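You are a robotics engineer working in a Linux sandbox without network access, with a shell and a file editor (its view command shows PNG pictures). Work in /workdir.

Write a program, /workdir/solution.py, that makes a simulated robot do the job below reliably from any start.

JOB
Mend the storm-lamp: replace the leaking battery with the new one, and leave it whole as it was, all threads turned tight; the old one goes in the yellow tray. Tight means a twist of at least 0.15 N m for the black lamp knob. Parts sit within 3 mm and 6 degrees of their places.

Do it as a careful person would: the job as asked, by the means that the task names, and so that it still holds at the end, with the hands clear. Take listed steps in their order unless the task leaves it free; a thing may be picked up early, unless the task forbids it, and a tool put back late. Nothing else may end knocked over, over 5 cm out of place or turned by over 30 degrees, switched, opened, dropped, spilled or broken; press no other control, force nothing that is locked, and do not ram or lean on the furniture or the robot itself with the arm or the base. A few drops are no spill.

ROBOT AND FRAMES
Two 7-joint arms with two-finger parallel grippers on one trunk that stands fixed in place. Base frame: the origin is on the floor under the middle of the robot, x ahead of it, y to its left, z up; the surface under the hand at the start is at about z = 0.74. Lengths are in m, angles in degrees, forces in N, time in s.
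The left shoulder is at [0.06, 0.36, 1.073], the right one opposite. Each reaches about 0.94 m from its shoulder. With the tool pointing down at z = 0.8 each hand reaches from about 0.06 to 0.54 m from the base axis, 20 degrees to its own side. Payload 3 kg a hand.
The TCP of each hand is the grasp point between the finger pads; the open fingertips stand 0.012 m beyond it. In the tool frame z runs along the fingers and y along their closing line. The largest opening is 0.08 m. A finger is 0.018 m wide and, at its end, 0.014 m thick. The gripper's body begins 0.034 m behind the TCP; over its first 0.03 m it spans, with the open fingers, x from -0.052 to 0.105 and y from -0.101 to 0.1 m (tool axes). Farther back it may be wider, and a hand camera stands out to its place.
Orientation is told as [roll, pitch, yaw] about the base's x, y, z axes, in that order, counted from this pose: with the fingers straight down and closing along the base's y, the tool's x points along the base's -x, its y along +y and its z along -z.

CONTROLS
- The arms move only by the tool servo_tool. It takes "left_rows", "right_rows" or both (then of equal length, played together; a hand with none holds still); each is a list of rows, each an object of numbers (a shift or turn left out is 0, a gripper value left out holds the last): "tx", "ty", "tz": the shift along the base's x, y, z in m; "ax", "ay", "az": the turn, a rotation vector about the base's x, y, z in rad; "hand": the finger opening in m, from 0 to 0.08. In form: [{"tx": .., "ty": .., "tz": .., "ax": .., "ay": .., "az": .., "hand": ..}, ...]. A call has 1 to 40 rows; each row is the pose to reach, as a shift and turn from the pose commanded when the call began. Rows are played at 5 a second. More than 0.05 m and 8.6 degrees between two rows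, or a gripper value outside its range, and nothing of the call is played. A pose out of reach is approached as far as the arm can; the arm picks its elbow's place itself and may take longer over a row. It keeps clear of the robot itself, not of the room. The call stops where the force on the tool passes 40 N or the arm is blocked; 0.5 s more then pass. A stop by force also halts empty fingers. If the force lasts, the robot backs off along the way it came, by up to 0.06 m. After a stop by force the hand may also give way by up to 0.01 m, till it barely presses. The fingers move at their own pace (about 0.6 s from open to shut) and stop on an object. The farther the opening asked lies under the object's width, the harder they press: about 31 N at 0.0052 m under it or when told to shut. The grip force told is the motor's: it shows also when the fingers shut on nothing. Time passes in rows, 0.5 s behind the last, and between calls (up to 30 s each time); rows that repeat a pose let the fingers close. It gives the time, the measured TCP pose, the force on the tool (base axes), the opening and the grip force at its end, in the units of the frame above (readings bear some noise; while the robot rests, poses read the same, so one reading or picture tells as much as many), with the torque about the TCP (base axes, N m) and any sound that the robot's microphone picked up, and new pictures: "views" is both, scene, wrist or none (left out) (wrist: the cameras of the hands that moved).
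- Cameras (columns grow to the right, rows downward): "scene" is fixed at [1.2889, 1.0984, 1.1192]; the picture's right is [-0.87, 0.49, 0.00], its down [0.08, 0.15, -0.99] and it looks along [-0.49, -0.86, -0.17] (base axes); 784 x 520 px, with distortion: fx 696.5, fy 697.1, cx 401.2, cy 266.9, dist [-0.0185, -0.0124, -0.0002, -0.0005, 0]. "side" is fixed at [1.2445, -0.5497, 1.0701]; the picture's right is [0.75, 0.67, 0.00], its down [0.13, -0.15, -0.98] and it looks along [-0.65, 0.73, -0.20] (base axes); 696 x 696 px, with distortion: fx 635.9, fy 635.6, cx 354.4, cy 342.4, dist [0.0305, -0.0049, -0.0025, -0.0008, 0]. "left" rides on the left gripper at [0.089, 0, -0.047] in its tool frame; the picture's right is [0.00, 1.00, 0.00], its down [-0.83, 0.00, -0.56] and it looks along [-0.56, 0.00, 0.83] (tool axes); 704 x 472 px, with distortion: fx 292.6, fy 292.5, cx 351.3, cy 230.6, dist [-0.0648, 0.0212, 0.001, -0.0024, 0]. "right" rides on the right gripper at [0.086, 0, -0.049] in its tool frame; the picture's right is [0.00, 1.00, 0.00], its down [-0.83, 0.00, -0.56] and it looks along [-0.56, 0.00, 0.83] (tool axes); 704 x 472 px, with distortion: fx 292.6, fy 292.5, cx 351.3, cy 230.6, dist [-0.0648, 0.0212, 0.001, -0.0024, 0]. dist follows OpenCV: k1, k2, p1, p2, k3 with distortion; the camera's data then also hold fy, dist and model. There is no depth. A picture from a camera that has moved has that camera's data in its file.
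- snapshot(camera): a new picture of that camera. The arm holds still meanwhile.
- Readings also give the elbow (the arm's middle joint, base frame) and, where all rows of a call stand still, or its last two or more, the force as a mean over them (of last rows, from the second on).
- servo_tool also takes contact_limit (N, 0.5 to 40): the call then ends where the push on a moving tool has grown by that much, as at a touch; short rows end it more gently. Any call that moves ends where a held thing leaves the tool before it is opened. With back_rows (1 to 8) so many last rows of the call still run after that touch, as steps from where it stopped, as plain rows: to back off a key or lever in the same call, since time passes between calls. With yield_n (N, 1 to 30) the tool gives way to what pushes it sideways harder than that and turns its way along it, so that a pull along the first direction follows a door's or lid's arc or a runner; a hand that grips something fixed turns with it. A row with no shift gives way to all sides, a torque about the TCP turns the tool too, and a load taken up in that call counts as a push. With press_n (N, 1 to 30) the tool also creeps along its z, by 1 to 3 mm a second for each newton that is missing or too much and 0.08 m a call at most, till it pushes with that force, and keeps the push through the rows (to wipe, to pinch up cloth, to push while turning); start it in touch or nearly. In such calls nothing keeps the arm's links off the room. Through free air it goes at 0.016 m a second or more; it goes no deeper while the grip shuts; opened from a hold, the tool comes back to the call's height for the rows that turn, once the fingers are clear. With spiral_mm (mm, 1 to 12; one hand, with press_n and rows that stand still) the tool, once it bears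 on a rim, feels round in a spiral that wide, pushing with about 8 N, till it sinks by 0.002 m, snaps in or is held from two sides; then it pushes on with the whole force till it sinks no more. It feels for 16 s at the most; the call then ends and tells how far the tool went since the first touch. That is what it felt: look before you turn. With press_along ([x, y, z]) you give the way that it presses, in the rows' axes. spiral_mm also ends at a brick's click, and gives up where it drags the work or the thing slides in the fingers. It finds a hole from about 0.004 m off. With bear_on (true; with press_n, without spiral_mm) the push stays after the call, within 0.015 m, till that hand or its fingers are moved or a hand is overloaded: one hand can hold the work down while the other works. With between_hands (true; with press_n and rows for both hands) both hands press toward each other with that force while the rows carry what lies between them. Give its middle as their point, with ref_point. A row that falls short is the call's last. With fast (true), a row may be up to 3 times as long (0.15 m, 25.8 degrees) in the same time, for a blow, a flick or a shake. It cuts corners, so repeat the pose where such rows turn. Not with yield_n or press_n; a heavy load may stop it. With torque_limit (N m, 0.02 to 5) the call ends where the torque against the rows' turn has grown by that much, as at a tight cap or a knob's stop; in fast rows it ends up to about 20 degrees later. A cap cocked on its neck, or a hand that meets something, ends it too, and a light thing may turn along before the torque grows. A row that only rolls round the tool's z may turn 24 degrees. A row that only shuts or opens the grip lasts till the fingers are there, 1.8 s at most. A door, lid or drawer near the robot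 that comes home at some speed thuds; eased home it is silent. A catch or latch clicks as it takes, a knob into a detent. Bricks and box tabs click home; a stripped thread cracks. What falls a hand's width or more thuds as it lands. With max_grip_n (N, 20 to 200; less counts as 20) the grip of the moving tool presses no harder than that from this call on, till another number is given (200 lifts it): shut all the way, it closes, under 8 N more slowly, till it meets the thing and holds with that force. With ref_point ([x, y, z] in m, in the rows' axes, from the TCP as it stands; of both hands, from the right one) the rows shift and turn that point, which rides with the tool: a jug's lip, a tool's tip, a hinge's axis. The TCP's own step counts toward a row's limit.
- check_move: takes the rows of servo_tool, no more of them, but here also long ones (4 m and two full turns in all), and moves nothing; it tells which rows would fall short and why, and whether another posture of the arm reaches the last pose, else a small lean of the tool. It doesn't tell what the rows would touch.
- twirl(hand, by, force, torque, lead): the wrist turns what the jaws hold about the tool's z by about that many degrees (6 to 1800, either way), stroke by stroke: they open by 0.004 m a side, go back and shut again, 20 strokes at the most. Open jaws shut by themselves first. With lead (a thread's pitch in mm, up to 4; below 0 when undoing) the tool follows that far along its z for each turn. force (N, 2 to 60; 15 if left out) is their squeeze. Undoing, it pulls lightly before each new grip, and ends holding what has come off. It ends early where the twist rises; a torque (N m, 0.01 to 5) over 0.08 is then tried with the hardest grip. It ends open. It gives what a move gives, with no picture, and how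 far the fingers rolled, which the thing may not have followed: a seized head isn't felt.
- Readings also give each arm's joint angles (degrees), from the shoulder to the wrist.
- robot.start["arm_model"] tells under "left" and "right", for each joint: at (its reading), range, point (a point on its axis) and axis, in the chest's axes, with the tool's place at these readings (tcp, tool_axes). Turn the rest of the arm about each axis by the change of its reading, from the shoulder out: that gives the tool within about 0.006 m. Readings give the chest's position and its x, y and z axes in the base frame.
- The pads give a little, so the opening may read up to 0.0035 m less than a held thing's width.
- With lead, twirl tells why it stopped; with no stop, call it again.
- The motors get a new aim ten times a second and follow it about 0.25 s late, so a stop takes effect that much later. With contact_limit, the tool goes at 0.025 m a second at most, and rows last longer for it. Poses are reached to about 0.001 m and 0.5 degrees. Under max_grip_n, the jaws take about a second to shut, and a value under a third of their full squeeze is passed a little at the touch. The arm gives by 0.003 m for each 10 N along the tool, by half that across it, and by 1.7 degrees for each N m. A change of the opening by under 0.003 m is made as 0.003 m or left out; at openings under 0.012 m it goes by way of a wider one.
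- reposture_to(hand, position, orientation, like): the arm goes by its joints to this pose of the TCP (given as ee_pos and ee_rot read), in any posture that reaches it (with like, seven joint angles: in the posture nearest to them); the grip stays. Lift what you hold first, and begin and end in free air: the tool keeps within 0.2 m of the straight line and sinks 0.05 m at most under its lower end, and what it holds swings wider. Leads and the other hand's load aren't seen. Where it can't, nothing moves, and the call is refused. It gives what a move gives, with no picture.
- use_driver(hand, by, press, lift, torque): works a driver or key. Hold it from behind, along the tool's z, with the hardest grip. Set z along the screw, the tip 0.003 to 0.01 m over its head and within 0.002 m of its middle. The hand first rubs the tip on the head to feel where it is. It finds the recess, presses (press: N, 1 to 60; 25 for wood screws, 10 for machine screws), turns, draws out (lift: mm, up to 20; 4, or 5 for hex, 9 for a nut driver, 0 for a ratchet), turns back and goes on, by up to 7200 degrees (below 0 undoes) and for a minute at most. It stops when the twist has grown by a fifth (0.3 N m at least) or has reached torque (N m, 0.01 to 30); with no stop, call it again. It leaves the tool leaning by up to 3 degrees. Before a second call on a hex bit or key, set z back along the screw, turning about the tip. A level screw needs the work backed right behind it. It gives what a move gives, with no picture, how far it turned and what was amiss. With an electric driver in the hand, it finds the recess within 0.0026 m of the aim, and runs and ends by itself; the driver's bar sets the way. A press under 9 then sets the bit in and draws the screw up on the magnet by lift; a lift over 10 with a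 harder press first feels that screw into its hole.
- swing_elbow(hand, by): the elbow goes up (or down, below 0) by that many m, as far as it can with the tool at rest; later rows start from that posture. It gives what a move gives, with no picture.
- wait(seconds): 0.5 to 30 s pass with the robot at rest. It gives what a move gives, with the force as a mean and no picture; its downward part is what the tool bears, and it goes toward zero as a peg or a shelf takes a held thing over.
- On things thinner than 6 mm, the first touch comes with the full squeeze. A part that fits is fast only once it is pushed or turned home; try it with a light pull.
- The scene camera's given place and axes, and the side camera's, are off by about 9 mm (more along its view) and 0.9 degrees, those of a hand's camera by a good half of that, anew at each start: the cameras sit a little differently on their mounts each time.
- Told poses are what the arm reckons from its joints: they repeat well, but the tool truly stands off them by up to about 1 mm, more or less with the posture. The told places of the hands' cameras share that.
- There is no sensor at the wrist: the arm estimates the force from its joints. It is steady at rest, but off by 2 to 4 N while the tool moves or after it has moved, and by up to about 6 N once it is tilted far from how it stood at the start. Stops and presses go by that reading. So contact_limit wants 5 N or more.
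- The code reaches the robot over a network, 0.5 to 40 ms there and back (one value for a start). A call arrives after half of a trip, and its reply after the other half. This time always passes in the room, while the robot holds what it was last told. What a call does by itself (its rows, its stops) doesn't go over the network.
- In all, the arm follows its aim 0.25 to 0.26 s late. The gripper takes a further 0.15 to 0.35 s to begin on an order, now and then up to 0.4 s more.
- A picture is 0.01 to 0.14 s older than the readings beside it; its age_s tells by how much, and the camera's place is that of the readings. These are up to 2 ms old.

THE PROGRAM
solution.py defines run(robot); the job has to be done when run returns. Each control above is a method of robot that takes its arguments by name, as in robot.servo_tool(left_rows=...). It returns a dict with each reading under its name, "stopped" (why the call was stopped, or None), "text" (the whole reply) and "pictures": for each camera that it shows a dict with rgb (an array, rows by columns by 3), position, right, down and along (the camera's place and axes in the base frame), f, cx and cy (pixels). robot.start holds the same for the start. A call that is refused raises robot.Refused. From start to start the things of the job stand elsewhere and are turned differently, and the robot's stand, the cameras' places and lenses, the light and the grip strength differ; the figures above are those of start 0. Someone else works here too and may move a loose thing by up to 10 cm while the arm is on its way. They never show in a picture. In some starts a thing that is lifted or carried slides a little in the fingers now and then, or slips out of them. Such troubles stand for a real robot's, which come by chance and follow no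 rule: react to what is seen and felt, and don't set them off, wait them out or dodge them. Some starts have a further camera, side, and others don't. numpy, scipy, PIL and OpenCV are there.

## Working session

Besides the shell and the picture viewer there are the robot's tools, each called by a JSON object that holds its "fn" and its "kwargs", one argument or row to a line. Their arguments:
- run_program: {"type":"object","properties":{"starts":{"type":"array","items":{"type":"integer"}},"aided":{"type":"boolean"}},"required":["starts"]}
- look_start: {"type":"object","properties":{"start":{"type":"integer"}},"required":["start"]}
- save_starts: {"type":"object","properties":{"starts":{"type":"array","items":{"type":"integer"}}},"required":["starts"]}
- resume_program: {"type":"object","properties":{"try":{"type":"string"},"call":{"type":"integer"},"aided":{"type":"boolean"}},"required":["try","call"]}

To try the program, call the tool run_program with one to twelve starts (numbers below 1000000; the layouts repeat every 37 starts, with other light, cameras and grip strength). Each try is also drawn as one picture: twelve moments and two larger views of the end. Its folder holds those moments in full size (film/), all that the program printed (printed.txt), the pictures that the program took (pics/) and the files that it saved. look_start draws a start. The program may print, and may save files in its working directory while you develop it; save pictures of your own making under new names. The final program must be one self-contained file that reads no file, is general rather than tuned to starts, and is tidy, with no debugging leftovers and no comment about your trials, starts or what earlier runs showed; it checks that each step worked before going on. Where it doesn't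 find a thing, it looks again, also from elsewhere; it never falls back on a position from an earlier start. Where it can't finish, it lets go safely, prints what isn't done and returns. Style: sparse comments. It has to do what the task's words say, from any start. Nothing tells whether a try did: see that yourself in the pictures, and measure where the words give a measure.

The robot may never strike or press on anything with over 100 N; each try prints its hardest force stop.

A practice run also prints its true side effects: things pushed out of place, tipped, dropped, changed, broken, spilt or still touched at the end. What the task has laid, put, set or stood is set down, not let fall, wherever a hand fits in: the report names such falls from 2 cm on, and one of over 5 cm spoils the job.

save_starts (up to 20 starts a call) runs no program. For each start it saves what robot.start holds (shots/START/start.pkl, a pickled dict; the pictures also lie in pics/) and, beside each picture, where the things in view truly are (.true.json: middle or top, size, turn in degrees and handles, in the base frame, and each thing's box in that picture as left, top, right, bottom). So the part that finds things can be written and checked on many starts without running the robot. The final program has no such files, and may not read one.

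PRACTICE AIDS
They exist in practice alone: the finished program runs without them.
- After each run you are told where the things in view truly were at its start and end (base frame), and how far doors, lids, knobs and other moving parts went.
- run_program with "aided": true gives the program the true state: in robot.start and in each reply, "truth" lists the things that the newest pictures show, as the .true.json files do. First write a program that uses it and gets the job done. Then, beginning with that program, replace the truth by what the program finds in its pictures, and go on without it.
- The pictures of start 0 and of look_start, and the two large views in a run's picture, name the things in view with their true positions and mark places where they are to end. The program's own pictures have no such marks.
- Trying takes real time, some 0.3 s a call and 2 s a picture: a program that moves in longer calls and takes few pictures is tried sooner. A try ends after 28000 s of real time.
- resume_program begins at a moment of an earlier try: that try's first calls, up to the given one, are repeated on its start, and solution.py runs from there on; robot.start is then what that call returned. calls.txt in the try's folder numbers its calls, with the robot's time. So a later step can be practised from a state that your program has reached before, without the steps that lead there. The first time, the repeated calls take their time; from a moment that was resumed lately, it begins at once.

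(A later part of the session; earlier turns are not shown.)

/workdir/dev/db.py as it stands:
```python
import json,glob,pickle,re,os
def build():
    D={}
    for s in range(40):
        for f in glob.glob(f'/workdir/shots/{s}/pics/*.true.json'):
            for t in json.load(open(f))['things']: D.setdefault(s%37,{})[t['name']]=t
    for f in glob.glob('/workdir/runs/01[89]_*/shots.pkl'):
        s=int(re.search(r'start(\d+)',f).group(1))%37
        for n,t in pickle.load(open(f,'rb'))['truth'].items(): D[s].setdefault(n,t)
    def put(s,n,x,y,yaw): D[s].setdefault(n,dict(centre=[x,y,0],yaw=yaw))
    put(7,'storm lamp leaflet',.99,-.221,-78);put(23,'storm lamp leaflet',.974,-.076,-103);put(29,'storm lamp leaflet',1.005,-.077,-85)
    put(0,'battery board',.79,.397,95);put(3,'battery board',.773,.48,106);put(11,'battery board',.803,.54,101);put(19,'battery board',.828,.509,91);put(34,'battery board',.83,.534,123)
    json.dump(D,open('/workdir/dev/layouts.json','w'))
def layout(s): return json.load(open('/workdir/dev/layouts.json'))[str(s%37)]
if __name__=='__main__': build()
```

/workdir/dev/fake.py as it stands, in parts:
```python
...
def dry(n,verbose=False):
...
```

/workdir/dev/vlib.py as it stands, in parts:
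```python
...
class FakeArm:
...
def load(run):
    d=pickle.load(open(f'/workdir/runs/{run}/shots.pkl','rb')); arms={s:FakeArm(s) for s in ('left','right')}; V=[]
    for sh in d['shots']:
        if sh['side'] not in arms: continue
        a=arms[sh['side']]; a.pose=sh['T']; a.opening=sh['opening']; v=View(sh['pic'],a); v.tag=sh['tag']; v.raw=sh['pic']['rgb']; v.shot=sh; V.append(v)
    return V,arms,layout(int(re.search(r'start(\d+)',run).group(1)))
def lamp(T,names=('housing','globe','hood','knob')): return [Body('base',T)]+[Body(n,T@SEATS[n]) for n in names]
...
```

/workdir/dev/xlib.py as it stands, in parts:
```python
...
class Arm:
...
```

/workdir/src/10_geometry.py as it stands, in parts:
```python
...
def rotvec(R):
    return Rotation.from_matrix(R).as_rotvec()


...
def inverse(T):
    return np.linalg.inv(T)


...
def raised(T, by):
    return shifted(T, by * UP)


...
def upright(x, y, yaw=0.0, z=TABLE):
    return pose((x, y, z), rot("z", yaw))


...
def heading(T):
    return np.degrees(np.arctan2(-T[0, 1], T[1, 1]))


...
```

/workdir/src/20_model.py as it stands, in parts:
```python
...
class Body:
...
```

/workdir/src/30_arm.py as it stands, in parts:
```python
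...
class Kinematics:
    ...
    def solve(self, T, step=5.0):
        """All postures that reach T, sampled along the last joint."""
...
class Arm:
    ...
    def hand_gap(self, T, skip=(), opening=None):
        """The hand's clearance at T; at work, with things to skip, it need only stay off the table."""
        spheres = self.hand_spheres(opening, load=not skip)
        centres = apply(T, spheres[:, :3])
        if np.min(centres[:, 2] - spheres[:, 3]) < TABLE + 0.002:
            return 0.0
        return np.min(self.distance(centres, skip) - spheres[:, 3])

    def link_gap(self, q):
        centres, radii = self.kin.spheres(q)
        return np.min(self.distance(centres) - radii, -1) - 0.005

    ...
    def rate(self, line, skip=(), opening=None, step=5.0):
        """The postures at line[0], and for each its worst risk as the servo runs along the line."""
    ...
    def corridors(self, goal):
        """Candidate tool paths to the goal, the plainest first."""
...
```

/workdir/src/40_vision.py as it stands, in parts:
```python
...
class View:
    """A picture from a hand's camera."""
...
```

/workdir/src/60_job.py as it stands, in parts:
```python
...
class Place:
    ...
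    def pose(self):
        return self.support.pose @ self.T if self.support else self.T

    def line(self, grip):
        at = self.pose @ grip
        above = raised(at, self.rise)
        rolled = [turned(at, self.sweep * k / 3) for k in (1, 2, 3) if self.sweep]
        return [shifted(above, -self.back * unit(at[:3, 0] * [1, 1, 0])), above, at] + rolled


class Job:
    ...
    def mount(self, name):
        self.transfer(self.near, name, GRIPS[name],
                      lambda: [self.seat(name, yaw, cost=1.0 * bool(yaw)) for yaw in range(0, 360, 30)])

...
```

{"fn": "resume_program", "kwargs": {
  "try": "020_start7",
  "call": 42,
  "aided": true
}}

```text
start 7: the program ran to its end; ended at 142 s after 55 calls; force stops 0; side effects: sl knob is still touched; picture: runs/022_start7/film.png
truly, at the start (base frame, m): storm lamp base middle [0.691, -0.134, 0.831], turned -57.0 degrees; new battery middle [0.818, -0.343, 0.757], turned 2.0 degrees; red lamp housing middle [0.691, -0.134, 0.816], turned -57.0 degrees; frosted lamp globe middle [0.691, -0.134, 0.845], turned -57.0 degrees; red lamp hood middle [0.691, -0.134, 0.893], turned -57.0 degrees; black lamp knob middle [0.691, -0.134, 0.923], turned -57.0 degrees; scrap top [0.759, 0.115, 0.744], turned -100.0 degrees; battery board middle [0.761, -0.499, 0.744], turned -51.0 degrees
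truly, at the end (base frame, m): storm lamp base middle [0.69, -0.134, 0.835], turned 17.0 degrees; new battery middle [0.818, -0.343, 0.757], turned 2.0 degrees; red lamp housing middle [0.69, -0.133, 0.82], turned 17.0 degrees; frosted lamp globe middle [0.689, -0.136, 0.849], turned 17.0 degrees; red lamp hood middle [0.687, -0.138, 0.897], turned 17.0 degrees; black lamp knob middle [0.686, -0.139, 0.932], turned -45.0 degrees; scrap top [0.759, 0.115, 0.744], turned -100.0 degrees; yellow tray middle [0.759, 0.115, 0.751], turned -100.0 degrees; storm lamp leaflet middle [0.99, -0.221, 0.873], turned -78.0 degrees; battery board middle [0.761, -0.499, 0.744], turned -51.0 degrees
   >> start tcp [ 0.6921 -0.1344  0.9305] F [-5.1, -4.7, 21.8] knob ([0.692, -0.134, 0.924], -147.0, 0) base ([0.692, -0.134, 0.831], -57.0, 0)
   >> gripped 0.027 tcp [ 0.6918 -0.135   0.9319] F [-0.7, 0.6, 1.2] knob ([0.691, -0.134, 0.924], -147.0, 0) base ([0.691, -0.134, 0.831], -57.0, 0)
   >> turned tcp [ 0.6915 -0.1349  0.9328] F [0.1, -1.0, 1.4] knob ([0.691, -0.134, 0.925], 124.0, 0) base ([0.691, -0.134, 0.831], -57.0, 0)
   >> gripped 0.0269 tcp [ 0.6923 -0.1341  0.9321] F [-1.8, -2.0, 2.0] knob ([0.692, -0.134, 0.925], 124.0, 0) base ([0.692, -0.134, 0.831], -57.0, 0)
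   >> turned tcp [ 0.692  -0.1335  0.9327] F [0.0, 0.2, -0.2] knob ([0.692, -0.133, 0.926], 33.0, 0) base ([0.692, -0.133, 0.831], -53.0, 0)
   >> gripped 0.027 tcp [ 0.692  -0.1339  0.9343] F [0.2, -0.4, 2.3] knob ([0.691, -0.133, 0.926], 33.0, 0) base ([0.691, -0.133, 0.831], -53.0, 0)
   >> turned tcp [ 0.692  -0.1345  0.9355] F [2.6, -1.6, 2.9] knob ([0.693, -0.134, 0.927], -56.0, 1) base ([0.693, -0.135, 0.832], -47.0, 1)
   >> gripped 0.0269 tcp [ 0.6909 -0.1333  0.9337] F [2.3, 0.7, 2.7] knob ([0.694, -0.136, 0.926], -56.0, 0) base ([0.694, -0.136, 0.831], -47.0, 0)
   >> turned tcp [ 0.6912 -0.1323  0.936 ] F [2.4, 1.3, 2.9] knob ([0.688, -0.135, 0.929], -146.0, 2) base ([0.69, -0.131, 0.833], -39.0, 2)
   >> gripped 0.027 tcp [ 0.6915 -0.134   0.9354] F [4.6, 2.1, 2.0] knob ([0.689, -0.132, 0.928], -146.0, 1) base ([0.69, -0.13, 0.832], -39.0, 1)
   >> turned tcp [ 0.6927 -0.1353  0.937 ] F [5.0, -2.3, 3.7] knob ([0.695, -0.133, 0.93], 124.0, 2) base ([0.699, -0.133, 0.833], 11.0, 3)
   >> gripped 0.0269 tcp [ 0.6923 -0.1341  0.9364] F [2.0, 1.8, 2.8] knob ([0.699, -0.14, 0.93], 43.0, 2) base ([0.701, -0.137, 0.833], 9.0, 2)
   >> turned tcp [ 0.6921 -0.1334  0.9386] F [3.1, 3.8, 5.6] knob ([0.686, -0.139, 0.932], -45.0, 4) base ([0.69, -0.134, 0.835], 17.0, 4)
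```

```bash
cd /workdir/dev && ls ../runs/021_start7/pics | head -5; cat ../runs/021_start7/pics/*.json | head -c 900; echo; python - <<'EOF'
import json
D=json.load(open('layouts.json'))
for s in range(37):
    d=D[str(s)]; b=d['storm lamp base']; l=d.get('storm lamp leaflet'); n=d.get('new battery'); t=d.get('yellow tray') or d.get('scrap')
    f=lambda t:t and [round(x,2) for x in (t.get('centre') or t.get('top'))[:2]]+[round(t['yaw'])]
    print(s,'lamp',f(b),'leaf',f(l),'new',f(n),n and n.get('tilt'),'tray',f(t),'board',f(d.get('battery board')),[k for k in d if not any(w in k for w in ('lamp','battery','tray','scrap'))])
EOF
```

```text
054_right.json
054_right.png
057_right.json
057_right.png
063_right.json
{"position": [0.7529, -0.0732, 0.9791], "right": [0.7075, -0.7068, 0.0028], "down": [-0.5892, -0.5875, 0.5547], "along": [-0.3904, -0.3941, -0.8321], "f": 292.6, "cx": 351.3, "cy": 230.6, "fy": 292.5, "dist": [-0.0648, 0.0212, 0.001, -0.0024, 0], "model": "radial", "age_s": 0.099}{"position": [0.7524, -0.0738, 0.979], "right": [0.7083, -0.7059, 0.0032], "down": [-0.5892, -0.5888, 0.5534], "along": [-0.3887, -0.3938, -0.833], "f": 292.6, "cx": 351.3, "cy": 230.6, "fy": 292.5, "dist": [-0.0648, 0.0212, 0.001, -0.0024, 0], "model": "radial", "age_s": 0.101}{"position": [0.6312, -0.0733, 0.9759], "right": [0.7054, 0.7088, 0.0019], "down": [0.5846, -0.5835, 0.5638], "along": [0.4007, -0.3965, -0.8259], "f": 292.6, "cx": 351.3, "cy": 230.6, "fy": 292.5, "dist": [-0.0648, 0.0212, 0.001, -0.0024, 0], "model": "radial", "age_s": 0.096}{"position": [0.7523, -0.073, 0.9766], "right": [0.7116, -0.70
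0 lamp [0.76, 0.13, 61] leaf [0.49, 0.14, 95] new [0.74, 0.37, 80] 14 tray [0.76, -0.15, 61] board [0.79, 0.4, 95] ['small orange t-shirt']
1 lamp [0.77, 0.17, 157] leaf [0.55, 0.06, 85] new [0.72, 0.32, 49] 0 tray [0.77, -0.22, 80] board [0.85, 0.38, 102] ['small orange t-shirt']
2 lamp [0.83, 0.17, 108] leaf [0.57, 0.13, 89] new [0.76, 0.29, -1] 0 tray [0.83, -0.16, 107] board None ['small orange t-shirt']
3 lamp [0.78, 0.1, 100] leaf [0.56, 0.2, 88] new [0.72, 0.54, 28] 18 tray [0.84, -0.08, 104] board [0.77, 0.48, 106] ['small orange t-shirt']
4 lamp [0.69, 0.23, 95] leaf [0.5, 0.19, 88] new [0.74, 0.44, 113] 16 tray [0.77, -0.14, 110] board None ['small orange t-shirt']
5 lamp [0.82, 0.25, 101] leaf [0.61, 0.33, 87] new [0.84, 0.4, -138] 14 tray [0.83, -0.08, 98] board [0.81, 0.46, 63] ['small orange t-shirt']
6 lamp [0.76, 0.15, 111] leaf [0.55, 0.16, 85] new [0.86, 0.32, 74] 0 tray [0.81, -0.15, 103] board None ['small orange t-shirt']
7 lamp [0.69, -0.13, -57] leaf [0.99, -0.22, -78] new [0.82, -0.34, 2] 0 tray [0.76, 0.12, -100] board [0.76, -0.5, -51] []
8 lamp [0.74, 0.3, 99] leaf [0.51, 0.2, 98] new [0.87, 0.42, 135] 0 tray [0.79, -0.06, 112] board None ['small orange t-shirt']
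9 lamp [0.72, 0.13, 90] leaf [0.49, 0.29, 94] new [0.83, 0.47, 171] 15 tray [0.78, -0.1, 107] board None ['small orange t-shirt']
10 lamp [0.76, -0.12, -65] leaf None new [0.81, -0.36, 25] 12 tray [0.76, 0.18, -124] board [0.78, -0.43, -107] []
11 lamp [0.82, 0.2, 46] leaf [0.58, 0.2, 78] new [0.83, 0.41, -159] 0 tray [0.82, -0.08, 105] board [0.8, 0.54, 101] ['small orange t-shirt']
12 lamp [0.82, 0.13, 52] leaf [0.54, 0.15, 105] new [0.87, 0.29, 132] 0 tray [0.8, -0.14, 84] board [0.78, 0.37, 100] ['small orange t-shirt']
13 lamp [0.68, 0.08, 112] leaf [0.48, 0.09, 90] new [0.78, 0.2, -35] 0 tray [0.78, -0.26, 97] board [0.77, 0.32, 120] ['small orange t-shirt']
14 lamp [0.84, 0.28, 57] leaf [0.55, 0.3, 88] new [0.87, 0.44, -107] 0 tray [0.82, -0.14, 122] board None ['small orange t-shirt']
15 lamp [0.74, -0.08, -76] leaf None new [0.82, -0.22, 35] 0 tray [0.76, 0.32, -107] board [0.69, -0.29, -53] []
16 lamp [0.8, 0.13, 39] leaf [0.58, 0.2, 93] new [0.85, 0.53, 133] 0 tray [0.76, -0.17, 59] board None ['small orange t-shirt']
17 lamp [0.75, 0.11, 60] leaf [0.51, 0.02, 86] new [0.86, 0.36, 32] 0 tray [0.8, -0.26, 92] board [0.84, 0.3, 105] ['small orange t-shirt']
18 lamp [0.69, -0.11, -126] leaf [1.01, -0.22, -76] new [0.73, -0.36, 5] 15 tray [0.74, 0.11, -84] board [0.77, -0.42, -60] []
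19 lamp [0.85, 0.3, 133] leaf [0.54, 0.24, 94] new [0.91, 0.43, 62] 0 tray [0.83, -0.14, 112] board [0.83, 0.51, 91] ['small orange t-shirt']
20 lamp [0.74, 0.19, 130] leaf [0.49, 0.21, 90] new [0.87, 0.38, 60] 0 tray [0.83, -0.17, 92] board [0.78, 0.35, 90] ['small orange t-shirt']
21 lamp [0.71, 0.2, 123] leaf [0.49, 0.2, 94] new [0.82, 0.5, 51] 0 tray [0.83, -0.18, 118] board [0.82, 0.45, 107] ['small orange t-shirt']
22 lamp [0.7, 0.15, 51] leaf [0.49, 0.03, 86] new [0.86, 0.21, 178] 0 tray [0.82, -0.24, 103] board None ['small orange t-shirt']
23 lamp [0.63, -0.16, -108] leaf [0.97, -0.08, -103] new [0.68, -0.42, 7] 0 tray [0.71, 0.2, -89] board [0.73, -0.38, -105] []
24 lamp [0.77, -0.13, -65] leaf None new [0.72, -0.3, 36] 0 tray [0.69, 0.2, -82] board [0.71, -0.34, -98] []
25 lamp [0.84, 0.21, 134] leaf [0.56, 0.14, 98] new [0.81, 0.37, -126] 0 tray [0.8, -0.18, 120] board None ['small orange t-shirt']
26 lamp [0.76, 0.01, 122] leaf [0.51, 0.18, 83] new [0.87, 0.28, -99] 0 tray [0.84, -0.2, 57] board [0.85, 0.39, 93] ['small orange t-shirt']
27 lamp [0.77, 0.04, 72] leaf [0.53, 0.14, 86] new [0.85, 0.3, -4] 0 tray [0.88, -0.2, 91] board None ['small orange t-shirt']
28 lamp [0.71, -0.12, -60] leaf None new [0.83, -0.38, -158] 0 tray [0.7, 0.22, -74] board [0.69, -0.34, -105] []
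29 lamp [0.74, -0.17, -152] leaf [1.0, -0.08, -85] new [0.69, -0.33, 111] 0 tray [0.77, 0.25, -112] board [0.78, -0.36, -93] []
30 lamp [0.75, -0.08, -110] leaf None new [0.74, -0.45, 89] 0 tray [0.8, 0.14, -105] board [0.74, -0.35, -70] []
31 lamp [0.64, -0.2, -124] leaf None new [0.82, -0.32, 18] 0 tray [0.79, 0.22, -74] board [0.69, -0.38, -71] []
32 lamp [0.69, -0.14, -68] leaf None new [0.73, -0.33, -83] 0 tray [0.79, 0.17, -79] board None []
33 lamp [0.75, 0.23, 70] leaf [0.54, 0.22, 90] new [0.86, 0.34, -155] 0 tray [0.77, -0.18, 97] board [0.77, 0.41, 106] ['small orange t-shirt']
34 lamp [0.84, 0.31, 117] leaf [0.58, 0.34, 77] new [0.82, 0.54, -162] 0 tray [0.85, -0.1, 103] board [0.83, 0.53, 123] ['small orange t-shirt']
35 lamp [0.73, -0.14, -61] leaf None new [0.69, -0.55, 20] 0 tray [0.76, 0.14, -83] board None []
36 lamp [0.74, 0.13, 81] leaf [0.49, 0.2, 85] new [0.83, 0.33, -2] 14 tray [0.77, -0.18, 104] board [0.83, 0.41, 96] ['small orange t-shirt']
```

```bash
cd /workdir/dev && (python fake.py 5 2>&1 | tail -14 | cut -c1-200) & cd /workdir/dev && (python fake.py 13 2>&1 | tail -14| cut -c1-200); wait
```

```text
Traceback (most recent call last):
  File "/workdir/dev/fake.py", line 59, in dry
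    t1=time.time(); step(); times.append(round(time.time()-t1))
                    ~~~~^^
  File "src", line 1351, in insert
  File "src", line 1245, in transfer
  File "src", line 1229, in put
  File "src", line 1213, in lower
  File "src", line 530, in travel
vlib.Trouble: the left arm finds no clear way to [0.77 0.18 0.82]
5 FAIL putting the new battery in: the left arm finds no clear way to [0.77 0.18 0.82] 230 calls 7 s [1, 1, 0, 1, 0, 1, 1, 1] [] 
      kno270:0.17 kno270:0.17 hoo:0.06>0.19 glo:0.1>0.05 hou:0.2>0.14 bas140:0.24 old:0.29>0.12 old*:0.09>0.66 new:0.58>0.15 new:0.12>0.29
Traceback (most recent call last):
  File "/workdir/dev/fake.py", line 59, in dry
    t1=time.time(); step(); times.append(round(time.time()-t1))
                    ~~~~^^
  File "src", line 1392, in <lambda>
  File "src", line 1355, in mount
  File "src", line 1245, in transfer
  File "src", line 1229, in put
  File "src", line 1213, in lower
  File "src", line 530, in travel
vlib.Trouble: the left arm finds no clear way to [0.63 0.1  1.  ]
13 FAIL putting the globe back: the left arm finds no clear way to [0.63 0.1  1.  ] 273 calls 13 s [2, 1, 0, 1, 0, 0, 1, 3, 2, 1] [] 
      kno270:0.13 kno270:0.13 hoo:0.01>0.0 glo:0.08>0.05 hou:0.18>0.01 bas-30:0.21 old:0.1>0.55 old*:0.07>0.45 new:0.26>0.38 new:0.55>0.1 bas30:0.21 hou:0.03>0.2 glo:0.04>0.09
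```

```bash
cd /workdir/dev && cat > d1.py <<'EOF'
from fake import *
n=int(sys.argv[1])
t0=Arm.travel
def travel(a,line,skip=(),opening=None):
    try: return t0(a,line,skip,opening)
    except Trouble as e:
        print(e); ends,risk=a.rate(line,skip,opening); print('now',a.pose[:3,3],heading(a.pose),a.q,'gap',a.hand_gap(a.pose),a.link_gap(a.q)); print('goal',line[0][:3,3],heading(line[0]),'gap',a.hand_gap(line[0])); print(np.c_[ends,risk])
        print({n:b.pose[:3,3] for n,b in a.world.bodies.items()})
        for k,(path,extra) in enumerate(a.corridors(line[0])):
            if k<60 and k%3==0: print(k,round(extra,3),' '.join(f"{a.hand_gap(T)*1000:.0f}/{len(a.kin.solve(T))}" for T in path))
        raise
Arm.travel=travel
dry(n)
EOF
python d1.py 5 2>&1 | cut -c1-220 | head -40; python d1.py 13 2>&1 | cut -c1-220 | head -40
```

```text
the left arm finds no clear way to [0.77 0.18 0.82]
now [0.5  0.02 0.83] -1.4033418597069755e-14 [ 73.    38.3  -18.04 118.22 108.31 -19.93 -52.03] gap 0.04099671714654199 0.08585114164576321
goal [0.77 0.18 0.82] 61.00000000000001 gap 0.024635668671399918
[[ 53.23  62.46 -43.9   83.43   4.34  42.69  87.     0.74]
 [ 48.8   59.12 -37.73  83.42  -4.88  42.71  92.     0.53]
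 [ 43.65  56.22 -30.83  83.16 -14.2   43.49  97.     0.38]
 [ 37.51  53.8  -22.75  82.64 -23.88  45.13 102.     0.29]
 [ 29.97  52.04 -12.8   81.86 -34.27  47.85 107.     0.29]
 [ 20.36  51.42   0.09  80.83 -46.02  52.14 112.     0.4 ]]
{'base': array([0.82, 0.25, 0.74]), 'leaflet': array([0.61, 0.33, 0.74]), 'tray': array([ 0.83, -0.08,  0.74]), 'board': array([0.81, 0.46, 0.74]), 'new battery': array([0.5 , 0.02, 0.8 ]), 'housing': array([ 0.48, -0.28
0 0.0 41/53 19/46 -3/35 -23/23 -44/21 -58/19 -58/18 -38/16 -17/14 5/12 28/11 25/11
3 0.009 45/50 16/65 -14/58 -30/54 -42/66 -32/63 -27/36 -52/22 -55/20 -45/17 -55/16 -48/14 -25/13 -17/14 -14/11 -6/11 5/8 9/7 16/4 25/4 34/1 30/1 27/3 29/6 34/8 43/11 34/11 25/11
6 0.015 57/60 57/61 33/53 3/45 -19/32 -35/20 -52/18 -63/16 -62/15 -39/13 -15/12 5/11 25/11
9 0.024 59/55 65/56 51/58 27/47 -0/44 -27/56 -53/73 -48/48 -52/24 -44/23 -63/19 -48/18 -61/15 -59/15 -46/15 -42/14 -42/14 -32/14 -25/11 -24/8 -16/6 -7/3 -13/3 -14/5 -13/7 -8/9 0/12 12/11 25/11
12 0.036 42/46 31/37 5/26 -13/23 -20/21 -21/22 -26/20 -19/18 -12/17 -16/15 -9/13 11/9 33/8 43/0 47/6 42/10 38/10 25/11
15 0.036 45/50 49/43 54/35 58/26 29/44 -0/48 -28/50 -12/46 -10/35 -10/23 -39/21 -20/18 -15/17 -25/16 -3/16 12/13 15/13 27/12 39/10 48/8 54/0 61/0 69/0 79/0 74/2 72/5 74/7 73/9 65/13 65/13 56/12 40/11 25/11
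18 0.045 49/61 42/61 48/59 64/56 35/59 7/62 -21/54 -49/45 -60/34 -59/21 -57/20 -66/17 -36/16 -14/14 -4/13 6/12 15/12 25/11
21 0.045 43/45 36/36 15/26 -5/24 -12/32 -11/46 -13/47 -7/42 -4/32 -1/23 4/21 9/17 13/14 19/13 25/11 32/9 40/0 50/0 60/0 63/0 61/0 62/0 59/0 58/0 57/0 57/0 59/0 63/0 71/0 66/8 56/10 43/10 25/11
24 0.054 45/50 49/43 54/35 58/26 63/23 74/23 50/21 27/22 15/21 22/19 25/20 36/19 53/18 73/15 95/16 86/15 70/14 65/13 65/13 56/11 40/11 25/11
27 0.057 50/59 44/64 53/63 70/61 57/54 43/45 28/51 1/65 -25/59 -47/34 -35/23 -43/22 -51/18 -48/17 -45/17 -48/17 -48/17 -47/16 -42/16 -34/14 -27/11 -20/8 -12/7 -6/6 -9/6 -9/7 -7/9 -2/12 6/15 10/14 14/13 17/12 21/11 25/11
30 0.051 51/63 47/59 57/54 57/47 57/32 57/46 38/54 8/58 -22/54 -58/40 -72/29 -68/18 -69/16 -71/15 -52/14 -33/13 -14/12 5/11 25/11
33 0.051 47/46 44/38 26/31 23/56 21/68 20/63 21/69 21/59 9/33 -3/23 -11/19 -13/17 8/14 -6/12 -8/12 3/9 26/7 33/0 30/0 29/0 31/0 32/0 32/0 32/0 32/0 32/0 32/5 34/8 36/9 30/10 25/11
36 0.045 61/58 65/62 78/60 87/58 68/56 33/47 -2/37 -27/23 -52/18 -61/16 -59/15 -59/13 -38/13 -17/12 4/11 25/11
39 0.06 51/63 49/60 62/58 81/55 87/31 87/29 78/29 64/34 37/38 11/66 -13/50 -34/28 -52/22 -57/21 -49/18 -64/18 -56/18 -57/18 -59/17 -53/16 -57/14 -60/12 -62/9 -61/8 -60/8 -54/7 -51/7 -53/10 -59/12 -56/15 -40/14 -24/13 -8/
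42 0.072 52/56 48/54 50/54 62/53 78/46 48/45 20/40 -8/32 -30/23 -31/23 -28/22 -28/21 -21/19 9/17 31/16 30/14 29/13 27/13 26/12 25/11
45 0.072 44/44 53/34 51/25 52/23 58/21 55/22 54/25 53/29 54/25 51/22 34/22 33/18 53/17 63/16 62/13 68/11 83/9 91/0 98/0 106/0 116/0 125/0 129/0 131/0 136/0 143/0 140/0 133/0 129/0 129/0 120/8 96/9 72/11 48/10 25/11
48 0.075 45/50 50/43 54/35 59/24 64/23 76/23 84/21 94/22 73/20 62/21 56/19 62/18 79/19 84/18 93/17 112/16 137/16 142/15 115/14 90/13 72/14 65/13 65/13 57/12 41/11 25/11
51 0.069 50/51 60/48 68/39 73/35 76/24 82/22 69/33 54/39 38/35 22/33 10/24 5/21 10/20 -18/19 4/18 -10/16 -7/16 -4/16 6/16 17/17 30/16 37/15 44/11 51/8 59/5 66/6 61/4 61/6 62/9 67/11 75/14 67/14 58/13 50/12 41/12 33/11 25
54 0.072 50/44 62/33 54/24 45/22 47/23 38/20 28/19 22/17 24/15 37/13 56/12 78/10 63/11 50/10 38/10 25/11
57 0.072 54/63 53/58 57/55 57/48 57/30 57/27 57/21 57/13 57/6 57/18 57/28 57/33 42/50 22/36 4/24 -11/21 -25/20 -34/20 -46/20 -69/20 -73/19 -61/17 -53/15 -66/13 -68/10 -65/10 -63/10 -72/11 -76/11 -66/10 -69/13 -71/16 -70/
5 FAIL putting the new battery in: the left arm finds no clear way to [0.77 0.18 0.82] 230 calls 9 s [1, 1, 1, 1, 1, 1, 1, 1] [] 
      kno270:0.17 kno270:0.17 hoo:0.06>0.19 glo:0.1>0.05 hou:0.2>0.14 bas140:0.24 old:0.29>0.12 old*:0.09>0.66 new:0.58>0.15 new:0.12>0.29
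the left arm finds no clear way to [0.63 0.1  1.  ]
now [0.74 0.5  0.87] 150.0 [-14.85  34.22   2.51 106.29  68.22  25.42  77.  ] gap 0.05699999999999994 0.15771352308251568
goal [0.63 0.1  1.  ] 149.99999999999997 gap 0.01869830273797194
[[ -56.39   79.67   93.53  125.01 -106.33   58.53 -133.      0.48]
 [  -8.72   12.1    31.1   132.54  -12.27   -0.5  -178.      0.6 ]
 [ -12.04   12.64   33.59  132.19  -18.43   -0.22 -173.      0.35]
 [ -15.37   13.29   36.14  131.7   -24.62    0.19 -168.      0.22]
 [ -18.78   14.08   38.87  131.09  -30.85    0.75 -163.      0.22]
 [ -22.34   15.06   41.86  130.34  -37.15    1.52 -158.      0.21]
 [ -26.15   16.3    45.24  129.48  -43.56    2.55 -153.      0.21]
 [ -30.28   17.92   49.14  128.51  -50.15    3.97 -148.      0.21]
 [ -34.85   20.16   53.74  127.43  -57.06    5.99 -143.      0.21]
 [ -40.01   23.52   59.38  126.27  -64.6     9.05 -138.      0.21]
 [ -46.13   29.51   66.89  125.01  -73.67   14.51 -133.      0.21]]
{'base': array([0.68, 0.08, 0.74]), 'leaflet': array([0.48, 0.09, 0.74]), 'tray': array([ 0.78, -0.26,  0.74]), 'board': array([0.77, 0.32, 0.74]), 'new battery': array([0.67, 0.1 , 0.77]), 'housing': array([0.68, 0.08, 
0 0.0 91/14 124/12 157/13 187/12 180/12 175/14 174/13 175/14 166/16 158/15 150/17 124/20 93/25 62/27 35/28 19/26 19/26
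3 0.009 90/14 123/12 155/13 185/12 215/13 212/12 208/13 206/16 204/19 203/22 201/20 202/21 201/18 191/17 187/16 190/15 191/14 185/14 182/13 177/12 174/11 168/11 156/12 143/13 130/15 118/15 107/17 94/17 83/15 74/13 64/11 
6 0.015 84/14 107/15 126/13 147/13 168/13 161/15 159/14 144/15 130/17 121/19 113/26 105/32 97/34 89/37 79/37 66/36 42/36 19/26
9 0.024 90/14 117/15 143/13 169/14 196/12 193/14 192/17 190/20 189/21 186/23 182/22 178/20 162/19 151/17 146/17 148/16 151/15 145/16 141/16 136/17 134/17 130/17 127/17 125/17 121/17 119/16 116/17 113/17 110/15 100/14 92/
12 0.036 79/14 95/13 110/13 126/13 144/13 164/13 157/14 138/15 111/15 86/18 68/25 59/34 52/35 45/40 38/44 32/46 25/44 17/44 40/43 64/39 46/35 19/26
15 0.036 89/14 121/12 152/13 181/12 210/13 239/11 267/11 297/10 294/11 292/10 290/15 278/18 270/20 267/19 263/18 248/17 238/17 235/17 237/16 235/14 230/12 226/11 222/0 219/0 209/0 199/0 189/9 180/12 171/13 163/14 155/16 
18 0.045 84/12 112/11 139/12 166/11 194/9 221/8 221/8 215/9 213/9 213/10 213/11 193/10 169/12 138/9 110/10 86/12 65/13 56/12 34/14 24/15 17/17 19/26
21 0.045 84/14 103/14 124/13 144/14 168/13 193/13 190/15 182/19 176/30 177/32 157/30 144/23 138/22 136/19 117/18 102/19 95/17 98/18 97/19 88/20 82/21 75/22 71/22 67/22 65/22 61/21 58/20 56/19 52/17 49/16 47/12 43/12 41/1
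24 0.054 92/14 127/12 161/14 192/12 224/11 256/11 288/10 317/10 337/9 319/10 302/10 289/9 275/11 262/12 253/11 245/11 227/10 211/11 199/13 192/12 190/13 160/13 130/13 101/15 71/15 43/16 19/26
27 0.057 86/12 115/13 144/12 174/10 203/9 232/8 261/7 261/6 260/11 258/14 256/16 255/17 254/15 253/14 253/14 253/11 253/9 253/0 243/0 233/0 224/0 212/0 201/0 188/0 178/0 166/0 155/0 145/0 135/0 126/10 117/11 110/10 103/1
30 0.051 84/14 111/13 137/13 164/11 189/10 184/11 183/13 183/12 183/12 177/13 156/15 129/14 95/16 61/15 28/14 10/15 9/15 10/22 19/26
33 0.051 76/15 84/16 96/16 107/16 123/16 141/15 162/15 149/18 136/35 126/44 124/46 118/45 99/33 89/23 86/21 77/18 58/20 44/18 42/19 50/20 42/21 32/22 25/23 17/23 12/23 10/23 6/22 3/21 1/20 -3/19 -6/16 -8/13 -12/13 -14/16
36 0.045 84/15 99/15 116/15 136/16 160/14 167/14 141/15 117/15 98/16 87/16 80/24 71/27 63/29 54/30 46/32 38/34 58/36 75/34 49/34 19/26
39 0.06 84/14 112/13 139/12 166/11 192/12 218/10 216/11 214/11 213/16 213/20 213/20 213/18 213/17 213/16 213/14 213/14 213/12 205/11 192/0 183/0 178/0 172/0 160/0 147/0 136/0 123/0 111/10 100/12 88/14 78/13 67/12 58/10 5
42 0.072 85/14 113/13 142/11 170/10 198/9 226/9 255/8 283/7 311/4 308/5 305/6 303/7 294/8 264/7 236/7 210/8 186/9 166/11 150/10 140/12 136/11 107/12 81/14 57/15 33/15 19/26
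45 0.072 85/14 109/14 131/15 153/13 175/13 200/13 226/13 239/11 250/11 237/12 229/13 227/15 222/18 207/21 196/20 190/21 183/19 173/18 163/19 155/18 145/19 139/20 131/21 125/22 120/23 116/24 112/23 110/22 106/21 103/20 10
48 0.069 88/14 120/13 145/14 172/12 198/12 225/12 253/11 271/11 285/10 302/11 283/11 266/10 246/12 229/11 216/12 208/12 200/12 192/11 185/12 177/13 170/13 159/15 139/15 108/15 77/14 47/20 19/26
51 0.072 86/14 115/13 144/12 174/11 202/12 229/10 258/9 255/9 254/12 253/15 253/18 253/19 253/17 253/16 253/15 253/16 253/13 244/12 232/0 220/0 209/0 197/0 185/0 174/0 163/0 153/0 141/0 131/0 122/11 112/13 105/14 96/11 9
54 0.072 84/15 111/13 134/14 158/13 182/14 179/13 180/14 176/16 168/15 160/18 140/17 108/25 77/26 47/28 27/29 19/26
57 0.072 73/16 75/16 81/16 93/16 108/15 126/15 138/14 139/13 116/26 98/37 85/44 79/39 77/36 75/34 56/22 43/22 39/20 39/20 34/21 21/22 17/23 10/24 5/24 0/24 -9/24 -18/24 -27/24 -25/24 -23/23 -23/22 -26/20 -26/17 -27/14 -2
13 FAIL putting the globe back: the left arm finds no clear way to [0.63 0.1  1.  ] 273 calls 16 s [2, 1, 0, 1, 1, 1, 1, 3, 3, 1] [] 
      kno270:0.13 kno270:0.13 hoo:0.01>0.0 glo:0.08>0.05 hou:0.18>0.01 bas-30:0.21 old:0.1>0.55 old*:0.07>0.45 new:0.26>0.38 new:0.55>0.1 bas30:0.21 hou:0.03>0.2 glo:0.04>0.09
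```

```bash
cd /workdir/dev && cat > v4.py <<'EOF'
from vlib import *
import json
d=pickle.load(open('/workdir/runs/020_start7/log.pkl','rb'))['shots']; a=FakeArm('right'); a.doubt=.002
V=[]
for sh in d[:9]:
    if sh['side']!='right': continue
    p=dict(sh['pic']); p['rgb']=cv2.imdecode(p['rgb'],1); a.pose=sh['T']; a.opening=sh['opening']; V.append(View(p,a))
L=lamp(upright(.6905,-.14))
for reach in (30,6): print(fit(L,V,[],SLIDING,reach,calibrate=True),L[0].pose[:3,3]*1000,a.mount[:3,3]*1000,np.degrees(rotvec(a.mount[:3,:3])))
for f in sorted(glob.glob('/workdir/runs/021_start7/pics/*.json')):
    p=json.load(open(f)); p['rgb']=cv2.imread(f[:-4]+'png')[...,::-1]
    C=pose(p['position'],np.array([p[k] for k in('right','down','along')]).T); a.pose=C@inverse(V[0].told)@V[0].tool; a.opening=.042 if 0 else .034
    v=View(p,a); B=[Body(b.name,b.pose) for b in L]; q=fit(B[:-1],[v],B[-1:],SLIDING); k=Body('knob',raised(B[0].pose@SEATS['knob'],.003)); q2=fit([k],[v],B[:-1],(0,0,.004,0,0,0),8)
    print(f[-14:],np.round(q,2),B[0].xy*1000,np.round(q2,2),'lift %.2f'%((k.pose[2,3]-.911)*1000),'tcp %.1f'%(a.pose[2,3]*1000))
EOF
python v4.py
```

```text
(np.float64(997.713808470903), np.float64(0.8645700246714931)) [ 691.29 -134.06  740.  ] [ 0.79 -3.03 -7.28] [0.06 0.11 0.62]
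(np.float64(997.328218489072), np.float64(0.864235891238364)) [ 691.29 -134.06  740.  ] [ 0.79 -3.03 -7.28] [0.06 0.11 0.61]
054_right.json [209.86   0.9 ] [ 692.  -134.1] [55.09  0.59] lift 0.90 tcp 930.3
057_right.json [204.19   0.88] [ 691.99 -134.51] [62.42  0.66] lift 1.03 tcp 930.0
063_right.json [213.54   0.92] [ 692.46 -134.25] [48.63  0.5 ] lift 1.16 tcp 928.0
066_right.json [207.09   0.89] [ 691.67 -134.34] [59.22  0.6 ] lift 1.79 tcp 928.6
069_right.json [204.37   0.88] [ 691.61 -134.31] [62.03  0.63] lift 1.76 tcp 928.6
075_right.json [218.08   0.94] [ 692.19 -134.25] [48.32  0.5 ] lift 1.59 tcp 929.3
078_right.json [209.27   0.89] [ 691.77 -134.31] [53.83  0.56] lift 2.74 tcp 930.4
081_right.json [206.89   0.88] [ 691.75 -134.27] [60.7   0.63] lift 2.60 tcp 930.3
087_right.json [217.43   0.94] [ 692.12 -134.4 ] [49.18  0.51] lift 2.38 tcp 930.3
090_right.json [210.6   0.9] [ 691.79 -134.11] [60.76  0.63] lift 3.26 tcp 930.9
093_right.json [207.32   0.88] [ 691.74 -134.14] [65.35  0.68] lift 3.23 tcp 930.9
099_right.json [215.44   0.93] [ 692.31 -134.29] [51.23  0.53] lift 3.37 tcp 930.8
102_right.json [210.22   0.89] [ 692.24 -134.19] [57.32  0.6 ] lift 3.87 tcp 931.5
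105_right.json [207.64   0.89] [ 692.26 -133.9 ] [65.82  0.69] lift 4.04 tcp 931.3
110_right.json [216.26   0.93] [ 692.55 -134.15] [49.71  0.51] lift 4.06 tcp 931.1
114_right.json [211.08   0.9 ] [ 692.67 -133.91] [65.81  0.67] lift 4.66 tcp 931.5
```

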